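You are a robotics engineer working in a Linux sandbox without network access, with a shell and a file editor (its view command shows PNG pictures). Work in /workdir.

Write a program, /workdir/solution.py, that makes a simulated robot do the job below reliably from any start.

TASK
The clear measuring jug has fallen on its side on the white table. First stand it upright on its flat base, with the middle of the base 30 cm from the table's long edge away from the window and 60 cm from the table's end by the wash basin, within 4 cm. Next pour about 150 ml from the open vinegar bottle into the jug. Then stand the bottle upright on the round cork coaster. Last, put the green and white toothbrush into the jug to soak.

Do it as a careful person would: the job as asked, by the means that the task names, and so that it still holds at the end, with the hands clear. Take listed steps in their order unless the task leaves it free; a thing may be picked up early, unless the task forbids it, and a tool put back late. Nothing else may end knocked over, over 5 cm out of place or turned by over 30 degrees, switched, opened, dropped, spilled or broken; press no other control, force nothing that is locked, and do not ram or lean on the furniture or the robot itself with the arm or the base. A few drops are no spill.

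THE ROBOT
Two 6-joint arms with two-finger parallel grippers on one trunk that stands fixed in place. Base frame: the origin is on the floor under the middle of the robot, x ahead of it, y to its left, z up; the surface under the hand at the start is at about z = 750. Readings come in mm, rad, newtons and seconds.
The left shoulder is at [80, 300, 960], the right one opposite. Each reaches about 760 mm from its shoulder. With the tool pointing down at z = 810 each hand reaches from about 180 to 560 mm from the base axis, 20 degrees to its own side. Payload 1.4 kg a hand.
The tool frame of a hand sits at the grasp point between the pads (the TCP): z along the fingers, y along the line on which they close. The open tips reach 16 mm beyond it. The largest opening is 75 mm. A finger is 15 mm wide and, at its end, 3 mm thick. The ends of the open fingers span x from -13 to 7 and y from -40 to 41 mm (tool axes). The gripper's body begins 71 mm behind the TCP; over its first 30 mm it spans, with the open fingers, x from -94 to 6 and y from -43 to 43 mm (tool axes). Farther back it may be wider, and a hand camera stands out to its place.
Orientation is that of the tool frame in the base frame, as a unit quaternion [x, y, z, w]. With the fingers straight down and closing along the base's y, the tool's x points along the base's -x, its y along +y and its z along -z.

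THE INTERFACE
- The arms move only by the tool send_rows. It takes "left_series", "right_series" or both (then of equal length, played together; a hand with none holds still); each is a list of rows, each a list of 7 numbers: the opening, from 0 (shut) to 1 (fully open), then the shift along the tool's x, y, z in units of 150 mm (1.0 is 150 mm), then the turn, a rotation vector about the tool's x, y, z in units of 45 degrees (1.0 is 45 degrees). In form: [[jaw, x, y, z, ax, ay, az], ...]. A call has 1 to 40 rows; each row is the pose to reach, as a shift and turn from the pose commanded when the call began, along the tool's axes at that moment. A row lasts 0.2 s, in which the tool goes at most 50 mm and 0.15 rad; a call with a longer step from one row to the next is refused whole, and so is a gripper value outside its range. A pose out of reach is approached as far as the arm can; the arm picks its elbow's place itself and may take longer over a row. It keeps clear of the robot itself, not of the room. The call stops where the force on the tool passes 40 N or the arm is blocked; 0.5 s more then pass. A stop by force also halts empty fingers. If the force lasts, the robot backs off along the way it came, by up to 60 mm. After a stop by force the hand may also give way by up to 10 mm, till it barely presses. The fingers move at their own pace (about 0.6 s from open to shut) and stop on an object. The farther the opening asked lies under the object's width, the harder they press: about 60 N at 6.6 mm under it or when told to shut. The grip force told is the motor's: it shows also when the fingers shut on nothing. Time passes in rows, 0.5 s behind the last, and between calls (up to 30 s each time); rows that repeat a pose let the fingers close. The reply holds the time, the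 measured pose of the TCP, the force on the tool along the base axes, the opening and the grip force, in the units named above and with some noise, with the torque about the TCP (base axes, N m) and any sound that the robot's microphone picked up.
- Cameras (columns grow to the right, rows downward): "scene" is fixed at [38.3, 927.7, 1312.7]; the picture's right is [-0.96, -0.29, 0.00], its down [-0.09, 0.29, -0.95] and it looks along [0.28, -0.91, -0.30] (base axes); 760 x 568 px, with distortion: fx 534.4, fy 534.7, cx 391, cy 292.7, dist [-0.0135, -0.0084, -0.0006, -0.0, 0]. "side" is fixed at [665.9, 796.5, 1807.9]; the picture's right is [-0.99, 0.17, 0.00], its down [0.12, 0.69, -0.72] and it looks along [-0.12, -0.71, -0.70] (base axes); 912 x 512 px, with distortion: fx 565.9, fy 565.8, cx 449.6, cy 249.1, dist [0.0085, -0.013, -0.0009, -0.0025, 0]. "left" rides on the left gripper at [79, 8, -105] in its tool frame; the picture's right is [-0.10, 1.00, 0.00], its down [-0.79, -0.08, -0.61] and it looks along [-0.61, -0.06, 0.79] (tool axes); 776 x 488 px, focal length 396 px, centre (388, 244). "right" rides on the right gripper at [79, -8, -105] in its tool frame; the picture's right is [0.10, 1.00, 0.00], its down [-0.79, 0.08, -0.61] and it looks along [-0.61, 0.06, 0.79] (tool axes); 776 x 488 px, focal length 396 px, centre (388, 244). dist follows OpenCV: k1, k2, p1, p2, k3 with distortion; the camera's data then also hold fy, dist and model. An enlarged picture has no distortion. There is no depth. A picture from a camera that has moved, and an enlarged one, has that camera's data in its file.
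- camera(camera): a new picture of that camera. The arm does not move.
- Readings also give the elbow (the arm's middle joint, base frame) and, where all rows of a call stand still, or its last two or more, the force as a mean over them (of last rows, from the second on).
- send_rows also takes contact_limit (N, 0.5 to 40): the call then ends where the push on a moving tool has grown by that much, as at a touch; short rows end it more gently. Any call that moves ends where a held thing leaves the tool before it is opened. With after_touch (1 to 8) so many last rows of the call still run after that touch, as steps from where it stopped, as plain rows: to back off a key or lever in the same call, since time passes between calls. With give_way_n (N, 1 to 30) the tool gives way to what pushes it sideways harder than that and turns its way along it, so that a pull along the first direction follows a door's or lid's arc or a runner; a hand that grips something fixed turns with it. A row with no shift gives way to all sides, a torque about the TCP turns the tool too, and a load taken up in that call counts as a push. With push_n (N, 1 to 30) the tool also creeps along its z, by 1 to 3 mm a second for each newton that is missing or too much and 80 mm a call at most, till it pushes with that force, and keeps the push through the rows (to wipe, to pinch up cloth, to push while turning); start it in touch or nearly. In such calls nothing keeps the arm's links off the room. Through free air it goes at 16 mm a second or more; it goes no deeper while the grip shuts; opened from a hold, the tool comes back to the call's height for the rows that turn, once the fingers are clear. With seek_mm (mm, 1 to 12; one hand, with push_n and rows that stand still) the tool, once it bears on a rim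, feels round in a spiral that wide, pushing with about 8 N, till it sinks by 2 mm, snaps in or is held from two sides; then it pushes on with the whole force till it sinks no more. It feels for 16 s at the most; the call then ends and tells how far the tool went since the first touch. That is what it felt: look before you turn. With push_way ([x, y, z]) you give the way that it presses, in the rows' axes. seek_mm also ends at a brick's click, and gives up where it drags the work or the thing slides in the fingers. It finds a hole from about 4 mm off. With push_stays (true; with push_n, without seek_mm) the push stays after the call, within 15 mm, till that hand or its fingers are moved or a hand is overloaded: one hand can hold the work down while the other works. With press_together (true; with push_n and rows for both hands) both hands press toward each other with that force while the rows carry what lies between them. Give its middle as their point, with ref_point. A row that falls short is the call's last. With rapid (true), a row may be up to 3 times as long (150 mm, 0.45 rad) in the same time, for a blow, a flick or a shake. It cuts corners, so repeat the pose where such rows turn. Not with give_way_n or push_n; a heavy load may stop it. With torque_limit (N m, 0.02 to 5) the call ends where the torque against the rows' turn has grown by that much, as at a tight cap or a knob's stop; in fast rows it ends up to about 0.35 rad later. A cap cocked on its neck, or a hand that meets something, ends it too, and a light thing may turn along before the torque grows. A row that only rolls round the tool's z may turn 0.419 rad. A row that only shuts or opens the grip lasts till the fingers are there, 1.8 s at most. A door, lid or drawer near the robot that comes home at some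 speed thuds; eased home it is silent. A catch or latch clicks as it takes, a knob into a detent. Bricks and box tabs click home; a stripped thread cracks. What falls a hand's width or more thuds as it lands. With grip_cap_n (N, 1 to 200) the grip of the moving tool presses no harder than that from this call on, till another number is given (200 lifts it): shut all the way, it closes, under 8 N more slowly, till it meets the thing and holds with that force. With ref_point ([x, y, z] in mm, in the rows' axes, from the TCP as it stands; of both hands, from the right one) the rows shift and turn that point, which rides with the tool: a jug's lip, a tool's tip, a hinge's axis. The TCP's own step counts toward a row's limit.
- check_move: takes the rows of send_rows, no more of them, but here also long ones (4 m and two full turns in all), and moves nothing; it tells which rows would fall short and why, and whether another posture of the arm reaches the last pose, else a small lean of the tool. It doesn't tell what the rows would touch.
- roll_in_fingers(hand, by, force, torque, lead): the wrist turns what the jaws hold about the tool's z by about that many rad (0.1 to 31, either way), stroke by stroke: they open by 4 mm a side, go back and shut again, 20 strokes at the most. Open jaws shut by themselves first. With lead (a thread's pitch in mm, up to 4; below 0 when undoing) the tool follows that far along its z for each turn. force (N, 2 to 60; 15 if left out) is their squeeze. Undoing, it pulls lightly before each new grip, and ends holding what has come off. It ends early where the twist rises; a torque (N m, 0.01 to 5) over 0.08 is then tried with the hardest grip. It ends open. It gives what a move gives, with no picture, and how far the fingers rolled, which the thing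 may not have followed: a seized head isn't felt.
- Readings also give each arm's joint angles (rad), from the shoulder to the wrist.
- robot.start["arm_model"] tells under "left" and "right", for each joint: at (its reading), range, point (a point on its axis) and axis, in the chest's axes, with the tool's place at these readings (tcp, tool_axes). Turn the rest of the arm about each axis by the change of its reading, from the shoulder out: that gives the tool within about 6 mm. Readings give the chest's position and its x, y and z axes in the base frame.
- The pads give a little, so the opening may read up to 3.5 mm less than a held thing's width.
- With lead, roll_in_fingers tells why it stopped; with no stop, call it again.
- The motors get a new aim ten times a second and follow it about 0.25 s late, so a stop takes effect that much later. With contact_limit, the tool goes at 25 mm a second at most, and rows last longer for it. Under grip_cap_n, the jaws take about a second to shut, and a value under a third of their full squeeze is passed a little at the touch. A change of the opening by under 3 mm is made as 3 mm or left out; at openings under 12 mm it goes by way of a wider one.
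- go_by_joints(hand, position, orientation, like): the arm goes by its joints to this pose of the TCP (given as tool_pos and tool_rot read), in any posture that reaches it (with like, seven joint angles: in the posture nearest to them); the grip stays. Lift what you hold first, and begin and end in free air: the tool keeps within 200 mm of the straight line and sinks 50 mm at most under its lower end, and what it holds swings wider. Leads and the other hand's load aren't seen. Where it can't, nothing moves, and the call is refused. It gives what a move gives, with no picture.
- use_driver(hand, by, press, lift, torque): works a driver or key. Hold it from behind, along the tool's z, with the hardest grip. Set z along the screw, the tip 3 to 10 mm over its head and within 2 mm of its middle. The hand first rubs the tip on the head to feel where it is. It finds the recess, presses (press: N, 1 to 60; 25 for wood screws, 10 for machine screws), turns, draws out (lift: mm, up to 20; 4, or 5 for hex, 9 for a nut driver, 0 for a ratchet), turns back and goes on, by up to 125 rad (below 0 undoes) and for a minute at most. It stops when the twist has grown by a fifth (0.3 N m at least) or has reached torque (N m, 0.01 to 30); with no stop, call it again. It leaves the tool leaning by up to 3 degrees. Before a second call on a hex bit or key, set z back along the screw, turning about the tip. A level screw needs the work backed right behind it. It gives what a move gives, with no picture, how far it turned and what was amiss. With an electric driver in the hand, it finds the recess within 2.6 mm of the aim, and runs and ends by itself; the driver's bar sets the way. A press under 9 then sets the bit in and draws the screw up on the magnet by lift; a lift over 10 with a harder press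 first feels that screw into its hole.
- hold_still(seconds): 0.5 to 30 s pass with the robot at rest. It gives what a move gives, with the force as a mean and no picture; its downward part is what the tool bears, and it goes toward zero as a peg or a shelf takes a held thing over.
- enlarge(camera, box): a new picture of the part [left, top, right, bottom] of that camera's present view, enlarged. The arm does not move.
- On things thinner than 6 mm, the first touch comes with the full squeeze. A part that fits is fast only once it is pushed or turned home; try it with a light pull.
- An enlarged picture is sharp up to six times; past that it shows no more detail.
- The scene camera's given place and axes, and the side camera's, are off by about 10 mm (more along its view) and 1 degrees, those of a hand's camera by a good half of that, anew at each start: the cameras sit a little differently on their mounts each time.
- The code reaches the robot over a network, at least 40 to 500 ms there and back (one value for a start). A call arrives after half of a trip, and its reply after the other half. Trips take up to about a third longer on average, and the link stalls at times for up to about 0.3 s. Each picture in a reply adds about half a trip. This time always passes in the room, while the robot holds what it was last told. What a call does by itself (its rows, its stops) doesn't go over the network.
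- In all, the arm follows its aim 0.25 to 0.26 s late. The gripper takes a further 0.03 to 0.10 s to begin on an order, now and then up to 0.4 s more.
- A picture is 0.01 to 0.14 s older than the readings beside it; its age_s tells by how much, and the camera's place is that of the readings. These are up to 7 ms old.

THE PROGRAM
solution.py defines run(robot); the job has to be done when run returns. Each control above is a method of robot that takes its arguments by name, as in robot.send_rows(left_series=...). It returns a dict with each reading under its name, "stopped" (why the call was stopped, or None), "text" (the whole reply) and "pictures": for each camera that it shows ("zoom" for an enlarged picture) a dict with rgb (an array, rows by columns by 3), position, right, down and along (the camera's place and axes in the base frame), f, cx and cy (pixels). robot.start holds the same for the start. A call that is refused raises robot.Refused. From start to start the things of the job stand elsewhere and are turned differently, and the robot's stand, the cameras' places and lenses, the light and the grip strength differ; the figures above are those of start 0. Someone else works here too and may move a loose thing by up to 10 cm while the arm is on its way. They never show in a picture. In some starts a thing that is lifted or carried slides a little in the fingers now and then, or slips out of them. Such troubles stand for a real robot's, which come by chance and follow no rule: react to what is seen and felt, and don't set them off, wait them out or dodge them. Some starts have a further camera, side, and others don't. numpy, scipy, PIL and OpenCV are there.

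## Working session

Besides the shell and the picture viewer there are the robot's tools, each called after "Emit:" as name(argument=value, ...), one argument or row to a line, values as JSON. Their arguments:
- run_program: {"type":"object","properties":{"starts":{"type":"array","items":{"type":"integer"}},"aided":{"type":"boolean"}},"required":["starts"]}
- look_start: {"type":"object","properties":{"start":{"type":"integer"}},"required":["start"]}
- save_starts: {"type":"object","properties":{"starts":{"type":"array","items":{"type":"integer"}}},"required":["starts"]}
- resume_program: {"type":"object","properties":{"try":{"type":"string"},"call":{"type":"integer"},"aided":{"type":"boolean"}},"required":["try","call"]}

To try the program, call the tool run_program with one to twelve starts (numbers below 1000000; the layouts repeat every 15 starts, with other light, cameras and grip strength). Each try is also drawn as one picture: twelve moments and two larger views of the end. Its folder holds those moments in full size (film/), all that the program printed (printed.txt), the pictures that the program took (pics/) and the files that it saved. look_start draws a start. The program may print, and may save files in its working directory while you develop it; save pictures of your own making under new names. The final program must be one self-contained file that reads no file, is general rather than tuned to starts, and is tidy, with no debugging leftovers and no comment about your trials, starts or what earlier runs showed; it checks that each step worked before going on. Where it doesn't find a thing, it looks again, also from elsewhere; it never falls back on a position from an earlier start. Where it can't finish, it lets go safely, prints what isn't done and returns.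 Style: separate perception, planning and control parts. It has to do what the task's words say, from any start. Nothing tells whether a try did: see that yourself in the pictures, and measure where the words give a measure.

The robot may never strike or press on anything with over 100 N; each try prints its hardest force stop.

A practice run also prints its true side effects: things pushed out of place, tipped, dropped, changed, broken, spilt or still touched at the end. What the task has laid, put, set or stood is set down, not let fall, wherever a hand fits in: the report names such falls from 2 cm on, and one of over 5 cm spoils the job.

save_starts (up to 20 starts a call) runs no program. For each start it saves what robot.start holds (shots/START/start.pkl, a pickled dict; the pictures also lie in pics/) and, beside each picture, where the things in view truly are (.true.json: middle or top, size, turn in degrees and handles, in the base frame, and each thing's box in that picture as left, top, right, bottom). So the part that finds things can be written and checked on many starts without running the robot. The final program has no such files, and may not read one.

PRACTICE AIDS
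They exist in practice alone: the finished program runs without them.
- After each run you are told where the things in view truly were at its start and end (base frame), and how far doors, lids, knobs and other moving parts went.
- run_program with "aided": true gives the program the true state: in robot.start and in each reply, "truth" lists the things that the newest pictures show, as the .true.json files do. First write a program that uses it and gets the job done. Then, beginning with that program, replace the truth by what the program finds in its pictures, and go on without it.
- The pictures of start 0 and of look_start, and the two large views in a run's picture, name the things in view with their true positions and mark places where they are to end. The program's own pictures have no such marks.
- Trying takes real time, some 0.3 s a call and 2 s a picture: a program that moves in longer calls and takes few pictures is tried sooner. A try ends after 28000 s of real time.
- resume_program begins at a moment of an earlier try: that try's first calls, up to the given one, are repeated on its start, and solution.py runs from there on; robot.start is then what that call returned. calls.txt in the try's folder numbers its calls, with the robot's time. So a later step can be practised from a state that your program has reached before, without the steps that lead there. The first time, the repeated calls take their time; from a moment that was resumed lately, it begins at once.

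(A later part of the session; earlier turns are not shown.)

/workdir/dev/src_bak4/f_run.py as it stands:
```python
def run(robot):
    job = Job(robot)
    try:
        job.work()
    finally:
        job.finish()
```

```bash
cd /workdir && ls && cat build.sh && wc -l src/*.py && cat src/e_job.py src/f_run.py
```

```text
__pycache__
build.sh
dev
pics
runs
shots
solution.py
src
start0
view
#!/bin/sh
cd /workdir
SRC="src/a_geometry.py src/b_perception.py src/b_things.py src/b_vinegar.py src/c_planning.py src/c_plans.py src/d_control.py src/e_job.py"
if [ "$1" = final ]; then cat $SRC src/f_run.py | grep -v "# DEBUG" > solution.py; else cat $SRC $1 > solution.py; fi
python3 -m py_compile solution.py; date
   230 src/a_geometry.py
   342 src/b_perception.py
   360 src/b_things.py
    49 src/b_vinegar.py
   305 src/c_planning.py
   289 src/c_plans.py
   237 src/d_control.py
   521 src/e_job.py
     7 src/f_run.py
  2340 total
# ======================================================================================
# Skills: looking, taking and setting down, each checked by the cameras
# ======================================================================================

FINDERS = {"jug": find_jug, "bottle": find_bottle, "coaster": find_coaster, "sprayer": find_sprayer, "brush": find_brush}
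OUTLINES = {"jug": jug_outline, "bottle": bottle_outline, "brush": brush_outline, "coaster": coaster_outline}
MIDDLES = {"jug": (0, 0, 72), "bottle": (0, 0, 110), "brush": (-30, 0, 0), "coaster": (0, 0, 0)}
SEARCH_PLACES = [(x, y, TABLE_Z) for y in (-120, 160, -380, 420) for x in (320, 520)]


class Skills:
    def __init__(self, robot):
        self.calibration, self.scene = make_calibration(robot.start), Scene()
        self.arms = {side: Arm(robot, side, self.calibration) for side in SIDES}
        self.eyes = Eyes(robot, self.arms, self.calibration, self.scene)
        self.fresh = []                           # views taken since a hand last came near a thing
        self.origins = {}                         # where each thing was taken from
        self.doubts = collections.Counter()       # how often a close look has missed each thing
        self.regrasps = collections.Counter()     # how often each thing was set down for a better grasp

    # ---- moving about ----

    def other(self, arm):
        return self.arms[SIDES[1 - SIDES.index(arm.side)]]

    def holder(self, name):
        return next((arm for arm in self.arms.values() if arm.holds == name), None)

    def space(self, arm, without=(), opening=None, extra=(), alone=False, kg=0.0):
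        """The arm's free space. With an opening: for its bare hand. Alone: as if the other arm were parked."""
        other = self.other(arm)
        if other.holds:
            self.scene[other.holds] = other.pose @ other.held
        clouds = self.scene.clouds(without=(arm.holds, "coaster", *without)) + list(extra)
        clouds += [self.scene.ceiling(name, self.scene.sought[name]) for name in self.scene.lost_tall() if not opening]
        load = apply(arm.held, Scene.SHAPES[arm.holds].points(14.0)) if arm.holds and not opening else None
        space = Space(arm, other, PARKED if alone else other.q, clouds, self.scene.limits(),
                      opening or max(arm.opening, arm.grip * MAX_OPENING), load, kg or arm.load)
        return space.rolled(np.sign(arm.q[5])) if arm.holds == "bottle" and camera_is_up(inverse(arm.held)) else space

    def working_space(self, arm, name):
        """The space in which the arm's work with a thing is planned."""
        loose = (name,) if self.scene.brush_in_jug() else (name, "brush")
        return self.space(arm, loose, HANDLING[name].opening, alone=True, kg=HANDLING[name].mass)

    def go(self, arm, postures, speed=1.0):
        """Take the arm to the first of the postures that it has a way to. Returns its index, or None."""
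        space = self.space(arm)
        level = arm.holds in ("bottle", "jug") and tilt_of(arm.pose @ arm.held) < 0.5
        for margin in (28.0, 16.0):
            for k, q in enumerate(postures):
                path = space.route(arm.q, q, arm.held[:3, 2] if level else None, margin, tries=300)
                if path is not None:
                    arm.travel(path, speed * (1 if margin > 20 else 0.6))
                    return k
        return None

    def reach(self, arm, tools, speed=1.0):
        """Go to the first of the tool poses that there is a way to, with the other arm out of the way."""
        self.park(self.other(arm))
        k = self.go(arm, arm.kinematics.inverse(np.array(tools))[0], speed) if len(tools) else None
        if k is None:
            raise Trouble(f"the {arm.side} arm finds no free way")
        return k

    def park(self, arm):
        if not arm.holds and np.abs(arm.q - PARKED).max() > 0.15:
            arm.grip = 1.0
            self.go(arm, [PARKED, PARKED + [0, -0.2, -0.2, 0, 0, 0]])

    def rise(self, arm, height, speed=0.5):
        way = way_up(self.space(arm, opening=None if arm.holds else max(arm.opening, 1.0)), arm.pose, height)
        if len(way) > 1:
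            arm.run(way, speed)

    def withdraw(self, arm, back=60.0):
        """Leave the things as the hand came: an empty one backs off, and then it goes up over them."""
        hand = hand_spheres(arm.side, arm.opening)
        lowest = (apply(arm.pose, hand[:, :3])[:, 2] - hand[:, 3]).min() - TABLE_Z
        if arm.holds:
            lowest = min(lowest, apply(arm.pose @ arm.held, Scene.SHAPES[arm.holds].points(20))[:, 2].min() - TABLE_Z)
        elif lowest < Bottle.HEIGHT:
            space, way = self.space(arm, opening=max(arm.opening, 1.0)), backed(arm.pose, np.linspace(0, back, 7))
            q, slack = arm.kinematics.inverse(way)
            gaps = space.clearance(q, low=100)
            way = way[np.cumprod((slack >= min(0.02, slack[0])) & (gaps > min(10, gaps[0]) - 6)) > 0]
            if len(way) > 1:
                arm.run(way, 0.3)
        tallest = max([Scene.SHAPES[name].HEIGHT for name in self.scene.lost_tall()], default=100)
        if lowest < tallest + 15:
            self.rise(arm, tallest + 25 - lowest)

    # ---- looking ----

    def view_from(self, arm, points, eye, extra=()):
        """Look at the points from about the eye. Returns the view, or None if the arm cannot get there."""
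        arm.grip = 1.0
        postures = viewing_postures(self.space(arm, extra=extra), self.calibration.mount(arm.side), arm.q, points, eye)
        if self.go(arm, postures[:20:5]) is None:
            return None
        arm.rest()
        return self.eyes.look(arm)

    def side_view(self, arm, points, tools, away=290.0, high=130.0):
        """A view by the other hand, from where it is out of the way of this arm's coming tool poses."""
        helper, middle = self.other(arm), points.mean(0)
        swept = skin(*arm_spheres(arm.kinematics, hand_spheres(arm.side, MAX_OPENING), arm.kinematics.inverse(tools)[0]))
        toward = unit((helper.kinematics.base - middle) * [1, 1, 0])
        return self.view_from(helper, points, middle + away * toward + high * UP, extra=[with_sag(swept, arm.load)])

    def views_of(self, place):
        """New views of a place on the table from several sides, one after the other, by the free arms."""
        place = np.r_[place[:2], TABLE_Z + 40]
        points = place + np.vstack([circle(90, -40, 8), circle(50, 110, 4)])
        arms = sorted((a for a in self.arms.values() if not a.holds), key=lambda a: np.linalg.norm(a.kinematics.base - place))
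        for arm in arms:
            self.park(self.other(arm))
            toward = unit((arm.kinematics.base - place) * [1, 1, 0])
            for angle, away in ((0.8, 190), (-0.8, 190), (0, 60)):
                eye = place + about(2, angle) @ toward * away + 340 * UP
                view = self.view_from(arm, points, eye, extra=[self.scene.ceiling("bottle", place) - 20 * UP])
                if view is not None:
                    self.fresh = self.fresh[-7:] + [view]
                    yield view

    def find(self, name, views, near=None):
        """Look for a thing in these views, and note it in the scene if it is there."""
        scene, area = self.scene, self.scene.area(near)
        views = views if near is None else viewing(views, np.r_[near[:2], TABLE_Z + 40], 80)
        if len(views) > 1:
            if name == "brush" and scene["jug"] is not None and is_upright(scene["jug"]):
                scene[name] = find_dipped_brush(views, scene["jug"])
            if name in scene.sought:
                scene[name] = FINDERS[name](views, area)
        if name not in scene.sought: print("  found", name, np.round(scene[name][:3, 3]), len(views), name in OUTLINES and round(confidence(views, OUTLINES[name], scene[name]), 2))  # DEBUG
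        return name not in scene.sought

    def locate(self, name):
        """Find a thing: first round the place where it was, then with both hands free, then anywhere."""
        near = self.scene.sought[name]
        if near is not None and (self.find(name, self.fresh, near) or
                                 any(self.find(name, self.fresh, near) for _ in self.views_of(near))):
            return
        self.scene.lose(name)
        for arm in self.arms.values():
            if arm.holds:
                return self.put_aside(arm)
        for place in np.array(SEARCH_PLACES):
            if any(self.find(name, self.fresh, place) for _ in itertools.islice(self.views_of(place), 2)):
                return
        raise Trouble(f"the {name} is nowhere to be seen")

    def recheck(self, name, views):
        """Fit the pose of a thing on the table to close views; Lost if it is not about where it was."""
        T, outline = self.scene[name], OUTLINES[name]
        spread = [0, 0, 0, 2.2, 4, 2] if name == "bottle" else [0, 0, 0.04, 4, 4, 0]
        axes = about(2, np.arctan2(*(T[:3, 3] - views[0].position)[1::-1]))
        found = fit_outline(views, outline, T, spread, MIDDLES[name], (3, 2, 1.4, 1, 0.7, 0, 0), axes, trust=0.012)
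        support, seen = agreement(views, outline, found)
        print("  recheck", name, np.round(found[:3, 3] - T[:3, 3], 1), round(support, 2), round(seen, 2))  # DEBUG
        if seen < 0.2:
            return
        if name == "brush": print("  lead", head_lead(views, found).round(3))  # DEBUG
        if (support < 0.27 * 0.8 ** self.doubts[name] or distance(found, T) > 20
                or name == "brush" and head_lead(views, found) < -0.03):
            self.doubts[name] += 1
            self.scene.lose(name)
            raise Lost(f"the {name} is no longer where it was")
        self.scene[name] = slide_to_grip(views, found) if name == "brush" else found

    def check_hold(self, arm, views):
        """Fit the held thing's pose in the hand, where it may have slid; Lost if the hand does not hold it."""
        name, outline, tool = arm.holds, OUTLINES[arm.holds], arm.pose
        least, most = HANDLING[name].held
        if least <= arm.opening <= most:
            watched = any(view.side != arm.side for view in views)
            T = fit_hold(views, outline, tool, arm.held, tries=4 * watched)
            support = agreement(views, outline, T)[0]
            change = inverse(tool) @ T @ inverse(arm.held); print("  hold", name, watched, np.round(change[:3, 3]), np.round(np.degrees(turn_of(change))), round(support, 2), arm.opening)  # DEBUG
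            if watched and support > 0.3:
                arm.held = inverse(tool) @ (slide_to_grip(views, T) if name == "brush" else T)
            if arm.opening > 2 or support > 0.3:
                return
        self.open_hand(arm, tool @ arm.held)
        self.scene.lose(name)
        raise Lost(f"the {name} is not in the hand")

    # ---- taking and setting down ----

    def choose(self, name, plan):
        """The arm with the best options for taking a thing, and those options."""
        plans = [(arm, plan(self.working_space(arm, name), self.scene)) for arm in self.arms.values()]
        print("  plans", name, [round(float(best_rating(o)), 2) for _, o in plans])  # DEBUG
        return max(plans, key=lambda choice: best_rating(choice[1]))

    def take(self, name, arm, options):
        """Grasp a thing by the first option that the arm has a way to, and lift it."""
        if not options:
            raise Trouble(f"no hand can take the {name} as it lies")
        handling, thing = HANDLING[name], self.scene[name]
        arm.grip, self.fresh, self.origins[name] = handling.opening / MAX_OPENING, [], thing[:3, 3]
        grasp = options[self.reach(arm, [backed(thing @ grasp, handling.standoffs[:1])[0] for _, grasp in options])][1]
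        for standoff in handling.standoffs:
            arm.move_to(backed(thing @ grasp, [standoff])[0], within=3.0)
            view = self.eyes.look(arm)
            self.recheck(name, [view])
            thing = view.as_felt(self.scene[name])
        arm.move_to(thing @ grasp, speed=0.2, within=2.0 + handling.press / 2)
        if handling.press:
            arm.slide(shift(-handling.press * UP) @ thing @ grasp, speed=0.1)
        arm.set_grip(0, rows=6)
        arm.holds, arm.held = name, inverse(grasp)
        if handling.held[0] <= arm.opening <= handling.held[1]:
            arm.bear(handling.mass + (self.scene.vinegar / 1000 if name == "jug" else 0))
            self.rise(arm, handling.lift, 0.3)
            arm.learn()
        self.check_hold(arm, [self.eyes.look(arm, tie=False)])
        return arm

    def open_hand(self, arm, T):
        """Let go of the held thing, which is then at T."""
        self.scene[arm.holds], opening = T, HANDLING[arm.holds].opening
        arm.holds, arm.held = None, None
        if arm.load:
            arm.bear(0.0)
        arm.set_grip(opening, rows=5)

    def watch_held(self, arm, goal, also=()):
        """Views of the held thing over its goal, by the other hand from the side and by its own camera."""
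        tool = goal @ inverse(arm.held)
        points = np.vstack([apply(arm.pose @ arm.held, Scene.SHAPES[arm.holds].points(70)), *also])
        side = self.side_view(arm, points, np.concatenate([backed(tool, (0, 45, 90)), raised(tool, (60, 120))]))
        return [self.eyes.look(arm, tie=False)] + ([side] if side else [])

    def set_down(self, arm, goals, liking=1.0, onto=None):
        """Carry the held thing over the best goal that the arm has a way to, lower it there and let go."""
        options = plan_set_down(self.working_space(arm, arm.holds), arm.holds, goals, inverse(arm.held), liking)
        goal = options[self.reach(arm, [raised(goal @ inverse(arm.held), [50])[0] for _, goal in options], 0.6)][1]
        arm.move_to(raised(goal @ inverse(arm.held), [35])[0], within=6.0)
        views = self.watch_held(arm, goal, [apply(self.scene[onto], circle(50, 0, 12))] if onto else [])
        self.check_hold(arm, views)
        if onto:
            self.recheck(onto, views)
            goal[:2, 3] = self.scene[onto][:2, 3]
        arm.move_to(raised(goal @ inverse(arm.held), [10])[0], speed=0.3, within=3.0)
        arm.slide(raised(goal @ inverse(arm.held), [-3])[0], speed=0.08)
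        print("  down", np.round((arm.pose @ arm.held - goal)[:3, 3], 1), np.degrees(tilt_of(arm.pose @ arm.held)).round(1))  # DEBUG
        self.leave(arm, goal)

    def leave(self, arm, T):
        """Let go and draw the hand away; the thing then has to be seen again to count as there."""
        name, self.fresh = arm.holds, []
        self.open_hand(arm, T)
        arm.slide(backed(arm.pose, HANDLING[name].standoffs[1:])[0], speed=0.25)
        self.withdraw(arm, 30.0)
        self.scene.doubt(name)

    def put_aside(self, arm, rate=None):
        """Set the held thing down about where it came from; with a rating of places, where it is handy to take anew."""
        name, textures = arm.holds, [view.texture for view in self.calibration.views if view.texture]
        goals, liking = resting_goals(self.scene, name, self.origins[name], textures)
        if rate:
            self.regrasps[name] += 1
            if self.regrasps[name] > 3:
                raise Trouble(f"there is no good way to hold the {name}")
            handy = [rate(self.working_space(a, name), self.scene, goals) for a in self.arms.values()]
            liking = np.minimum(liking, np.max(handy, axis=0))
        self.set_down(arm, goals, liking)

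    def lower(self, arm):
        """Take the held thing straight down until something bears it, and let go."""
        lowest = apply(arm.pose @ arm.held, Scene.SHAPES[arm.holds].points(20))[:, 2].min()
        arm.follow(between(arm.pose, shift((TABLE_Z - lowest) * UP) @ arm.pose, 12), 0.15)
        self.leave(arm, arm.pose @ arm.held)


# ======================================================================================
# The job
# ======================================================================================

# postures for the first look round; together they show each part of the table from several sides
SURVEY = {"left": [(-0.67, -0.35, 1.79, 1.31, 1.46, 1.77), (-0.60, -0.18, 1.75, 1.39, 1.02, 1.90),
                   (-0.95, -0.36, 1.85, 1.40, 1.10, 1.64), (0.89, -0.11, 1.52, 1.34, 1.62, -0.55),
                   (1.08, -0.14, 1.57, 1.05, 1.98, -1.89), (0.73, -0.36, 1.80, 1.40, 2.32, -1.87),
                   (0.24, -0.19, 1.86, 1.18, 2.44, -1.29), (0.35, -0.11, 1.43, 1.38, 1.77, -0.59)],
          "right": [(0.03, -0.34, 1.73, 1.38, 1.37, 1.29), (-0.30, -0.31, 1.71, 1.40, 1.13, 1.79),
                    (0.46, -0.31, 1.97, 0.71, 0.81, 1.81), (0.41, -0.23, 1.70, 1.40, 2.34, -0.58),
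                    (-0.08, -0.51, 1.98, 1.18, 2.03, -1.41), (0.81, 0.00, 1.29, 1.38, 1.90, -1.90),
                    (0.89, -0.17, 1.52, 1.35, 2.19, -1.79)]}
EDGE_PLACES = [(250, 560), (480, 600), (230, 200), (230, -100)]


class Job(Skills):
    """The steps of the task. Whatever does not hold is done next, so a step that has come undone is done again."""

    def __init__(self, robot):
        super().__init__(robot)
        self.robot = robot
        self.poured = self.confirmed = False
        self.setbacks = 0                     # since a step was last done

    def leave_start(self):
        """Draw the shut hands back and up, clear of whatever stands near them."""
        for arm in self.arms.values():
            arm.set_grip(0, rows=3)
            arm.slide(shift([-40, 0, 12]) @ arm.pose, 0.5)
            arm.slide(shift([0, 0, 105]) @ arm.pose, 0.6)
            arm.grip = 1.0
            arm.travel(np.linspace(arm.q, PARKED, 20))

    def survey(self):
        """Look round with both hands, calibrate on these pictures, and find the table's corner and the things."""
        calibration, scene, views = self.calibration, self.scene, []
        if not calibration.views:
            self.leave_start()
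        for side, arm in self.arms.items():
            own = [self.eyes.look(arm, tie=False) for q in SURVEY[side] if self.go(arm, [np.array(q)]) is not None]
            self.park(arm)
            tips = find_fingertips(own) if len(own) > 3 else None
            if tips is not None:
                calibration.fingertips[side] = own[0], tips
            views += own
        calibration.register((60, 15))
        more = (view for place in EDGE_PLACES for view in itertools.islice(self.views_of(np.array(place)), 2))
        while (corner := find_table_corner(views)) is None:
            views.append(next(more, None))
            if views[-1] is None:
                raise Trouble("the table's edges are not to be made out")
        scene.corner = corner
        for name in FINDERS:
            self.find(name, views)
        if "sprayer" in scene.sought:
            with contextlib.suppress(Trouble):
                self.locate("sprayer")
            scene.sought.pop("sprayer", None)

    def stand_jug(self):
        arm = self.holder("jug") or self.take("jug", *self.choose("jug", plan_jug))
        self.scene.lose("brush")
        self.set_down(arm, *jug_goals(self.scene))

    def take_bottle(self, *needs):
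        """The arm that holds the bottle, by a grasp that serves for as many of the plans in needs as may be."""
        for count in range(len(needs), -1, -1):
            if not self.holder("bottle"):
                arm, options = self.choose("bottle", functools.partial(plan_bottle, needs=needs[:count]))
                if best_rating(options) > 0.12 or count == 0:
                    self.take("bottle", arm, options)
        return self.holder("bottle")

    def pour(self):
        """Tip the bottle over the jug while the other hand's camera watches the jug and the level in it."""
        arm, scene = self.take_bottle(plan_pour, plan_coaster), self.scene
        helper, jug = self.other(arm), scene["jug"]
        options = plan_pour(self.working_space(arm, "bottle"), scene, inverse(arm.held))
        if not options:
            return self.put_aside(arm, functools.partial(rate_bottle_places, needs=[plan_pour]))
        pour = options[self.reach(arm, [p.poses(jug, [0])[0] @ inverse(arm.held) for _, p in options], 0.6)][1]
        arm.learn()

        def tip(degrees, speed):
            now = np.degrees(tilt_of(arm.pose @ arm.held))
            arm.run(pour.poses(jug, np.linspace(now, degrees, 16)) @ inverse(arm.held), speed)
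            arm.learn()

        foot = apply(jug, lathe([0, 30], [52, 54], 30))
        shown = np.vstack([foot, apply(jug, circle(60, Jug.HEIGHT, 5)), apply(pour.poses(jug, [40])[0], np.outer([120, 180, 230], UP))])
        view = self.side_view(arm, shown, pour.poses(jug, np.arange(0, 101, 10)) @ inverse(arm.held), 290.0, 100.0)
        if view is None or view.sees(foot).mean() < 0.7:
            raise Trouble("there is no place from which to watch the pour")
        self.recheck("jug", [view])
        if not scene.jug_in_place():
            return
        try:
            jug = scene["jug"]
            tip(40, 0.4)
            view = self.eyes.look(helper, tie=False)
            self.recheck("jug", [view])
            self.check_hold(arm, [view])
            pour = Pour(inverse(arm.held), pour.spin, pour.way)
            tip(Dose.FIRST, 0.3)
            self.dose(arm, tip, lambda: self.eyes.enlarge(view, apply(jug, lathe([0, 45], [55, 55], 20))))
        finally:
            if arm.holds:
                tip(0, 0.5)

    def dose(self, arm, tip, picture):
        """Pour in small steps; stop, let the level settle, and top up if it is short."""
        scene = self.scene
        gauge, dose, known = Gauge(picture(), scene["jug"]), Dose(scene.vinegar), scene.vinegar

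        def level():
            amount = gauge.read(picture(), known)
            if amount is None:
                scene.lose("jug")
                raise Lost("the jug has gone from under the bottle")
            return amount

        print("  gauge", round(gauge.support, 2), gauge.floor)  # DEBUG
        while scene.vinegar < AMOUNT_ML - 12 and dose.tilt <= Dose.LAST:
            dose.restart(scene.vinegar)
            while not dose.complete:
                began = arm.reply["time_s"]
                dose.advance()
                tip(dose.tilt, 0.2)
                reading = level()
                dose.note(reading, arm.reply["time_s"] - began)
                scene.vinegar = dose.amount
                print("%.1f:%.0f/%.0f/%.1fs" % (dose.tilt, reading, dose.pending, arm.reply["time_s"] - began), end=" ")  # DEBUG
            tip(dose.tilt - 12, 0.5)
            arm.wait(2.0)
            scene.vinegar = level() or dose.amount
            print("\n  settled", round(scene.vinegar), "load %.2f" % arm.load)  # DEBUG
        self.poured = True

    def put_bottle(self):
        arm = self.take_bottle(plan_coaster)
        if not plan_coaster(self.working_space(arm, "bottle"), self.scene, inverse(arm.held)):
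            return self.put_aside(arm, functools.partial(rate_bottle_places, needs=[plan_coaster]))
        self.set_down(arm, coaster_goals(self.scene), onto="coaster")

    def soak_brush(self):
        """Take the brush by its end, if need be after laying it down anew, and lower it into the jug head first."""
        arm, scene = self.holder("brush"), self.scene
        if arm is None:
            arm, options = self.choose("brush", plan_brush)
            if best_rating(options) < (0 if self.regrasps["brush"] else 0.3):
                return self.put_aside(self.take("brush", *self.choose("brush", plan_brush_move)), rate_brush_places)
            self.take("brush", arm, options)
        options = plan_dip(self.working_space(arm, "brush"), scene, inverse(arm.held))
        over = shift((Jug.HEIGHT + 25) * UP)
        goal = options[self.reach(arm, [over @ goal @ inverse(arm.held) for _, goal in options], 0.7)][1]
        views, before = self.watch_held(arm, goal, [apply(scene["jug"], Jug.points(90))]), scene["jug"]
        self.check_hold(arm, views)
        self.recheck("jug", views)
        if scene.jug_in_place():
            goal = shift((scene["jug"] - before)[:3, 3]) @ goal
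            arm.move_to(over @ goal @ inverse(arm.held), speed=0.3, within=3.0)
            arm.move_to(goal @ inverse(arm.held), speed=0.3, within=3.0)
            self.leave(arm, goal)
            scene.doubt("jug")

    def undone(self):
        """The steps that do not hold, in their order: the thing to take, how to do it, and what is amiss."""
        scene = self.scene
        steps = [(scene.corner is not None and scene.jug_in_place(), "jug", self.stand_jug, "the jug is not in its place"),
                 (self.poured, None, self.pour, "the vinegar is not poured"),
                 (scene.bottle_on_coaster(), "bottle", self.put_bottle, "the bottle is not on the coaster"),
                 (scene.brush_in_jug(), "brush", self.soak_brush, "the toothbrush is not in the jug")]
        return [(name or "bottle", do, amiss) for holds, name, do, amiss in steps
                if not holds or name in scene.sought or name and self.holder(name)]

    def advance(self):
        """Do what is needed next. False once the whole job has been seen to hold."""
        scene = self.scene
        if scene.corner is None:
            self.survey()
        for name in ("jug", "bottle", "coaster", "brush"):
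            if name in scene.sought and (name != "brush" or name in self.origins or self.undone()[0][0] == name):
                self.locate(name)
                return True
        if not self.undone():
            if self.confirmed:
                return False
            scene.doubt("jug", "bottle", "coaster", "brush")
            self.confirmed = True
            return True
        name, do, _ = self.undone()[0]
        busy = [arm for arm in self.arms.values() if arm.holds and (arm.holds != name or self.setbacks > 1)]
        self.confirmed = False
        self.put_aside(busy[0]) if busy else do()
        self.setbacks = 0
        return True

    def recover(self, trouble):
        """Feel and see what the hands still hold, and take them away from the things."""
        for arm in self.arms.values():
            if arm.holds:
                with contextlib.suppress(Lost):
                    self.check_hold(arm, [self.eyes.look(arm, tie=False)])
            self.withdraw(arm)
        self.fresh = []
        if not isinstance(trouble, Lost):
            self.setbacks += 1
            if isinstance(trouble, Stopped) or not any(arm.holds for arm in self.arms.values()):
                self.scene.doubt(*(name for name in OUTLINES if not self.holder(name)))

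    def work(self):
        troubles, last = collections.Counter(), None
        for _ in range(90):
            try:
                if last:
                    self.recover(last)
                last = None
                if not self.advance():
                    return
            except (Trouble, self.robot.Refused) as trouble:
                print("Trouble:", trouble)
                last = trouble
                troubles[str(trouble)] += 1
                if troubles[str(trouble)] > 4 or sum(troubles.values()) > 14:
                    return

    def finish(self):
        """Leave nothing in the hands, take them clear of the table, and tell what is not done."""
        for arm in self.arms.values():
            for step in (self.put_aside, self.put_aside, self.lower):
                with contextlib.suppress(Trouble, self.robot.Refused):
                    if arm.holds:
                        step(arm)
        for arm in self.arms.values():
            with contextlib.suppress(Trouble, self.robot.Refused):
                self.withdraw(arm)
                self.park(arm)
        for _, _, amiss in self.undone():
            print("Not done:", amiss)
        if self.poured and abs(self.scene.vinegar - AMOUNT_ML) > 25:
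            print("Not done: the amount of vinegar is off")
        print(f"The jug holds about {self.scene.vinegar:.0f} ml.")


def run(robot):
    job = Job(robot)
    try:
        job.work()
    except Exception as error:      # whatever went wrong, the hands are still to be emptied and taken clear
        print("Stopped early:", repr(error))
    job.finish()
```

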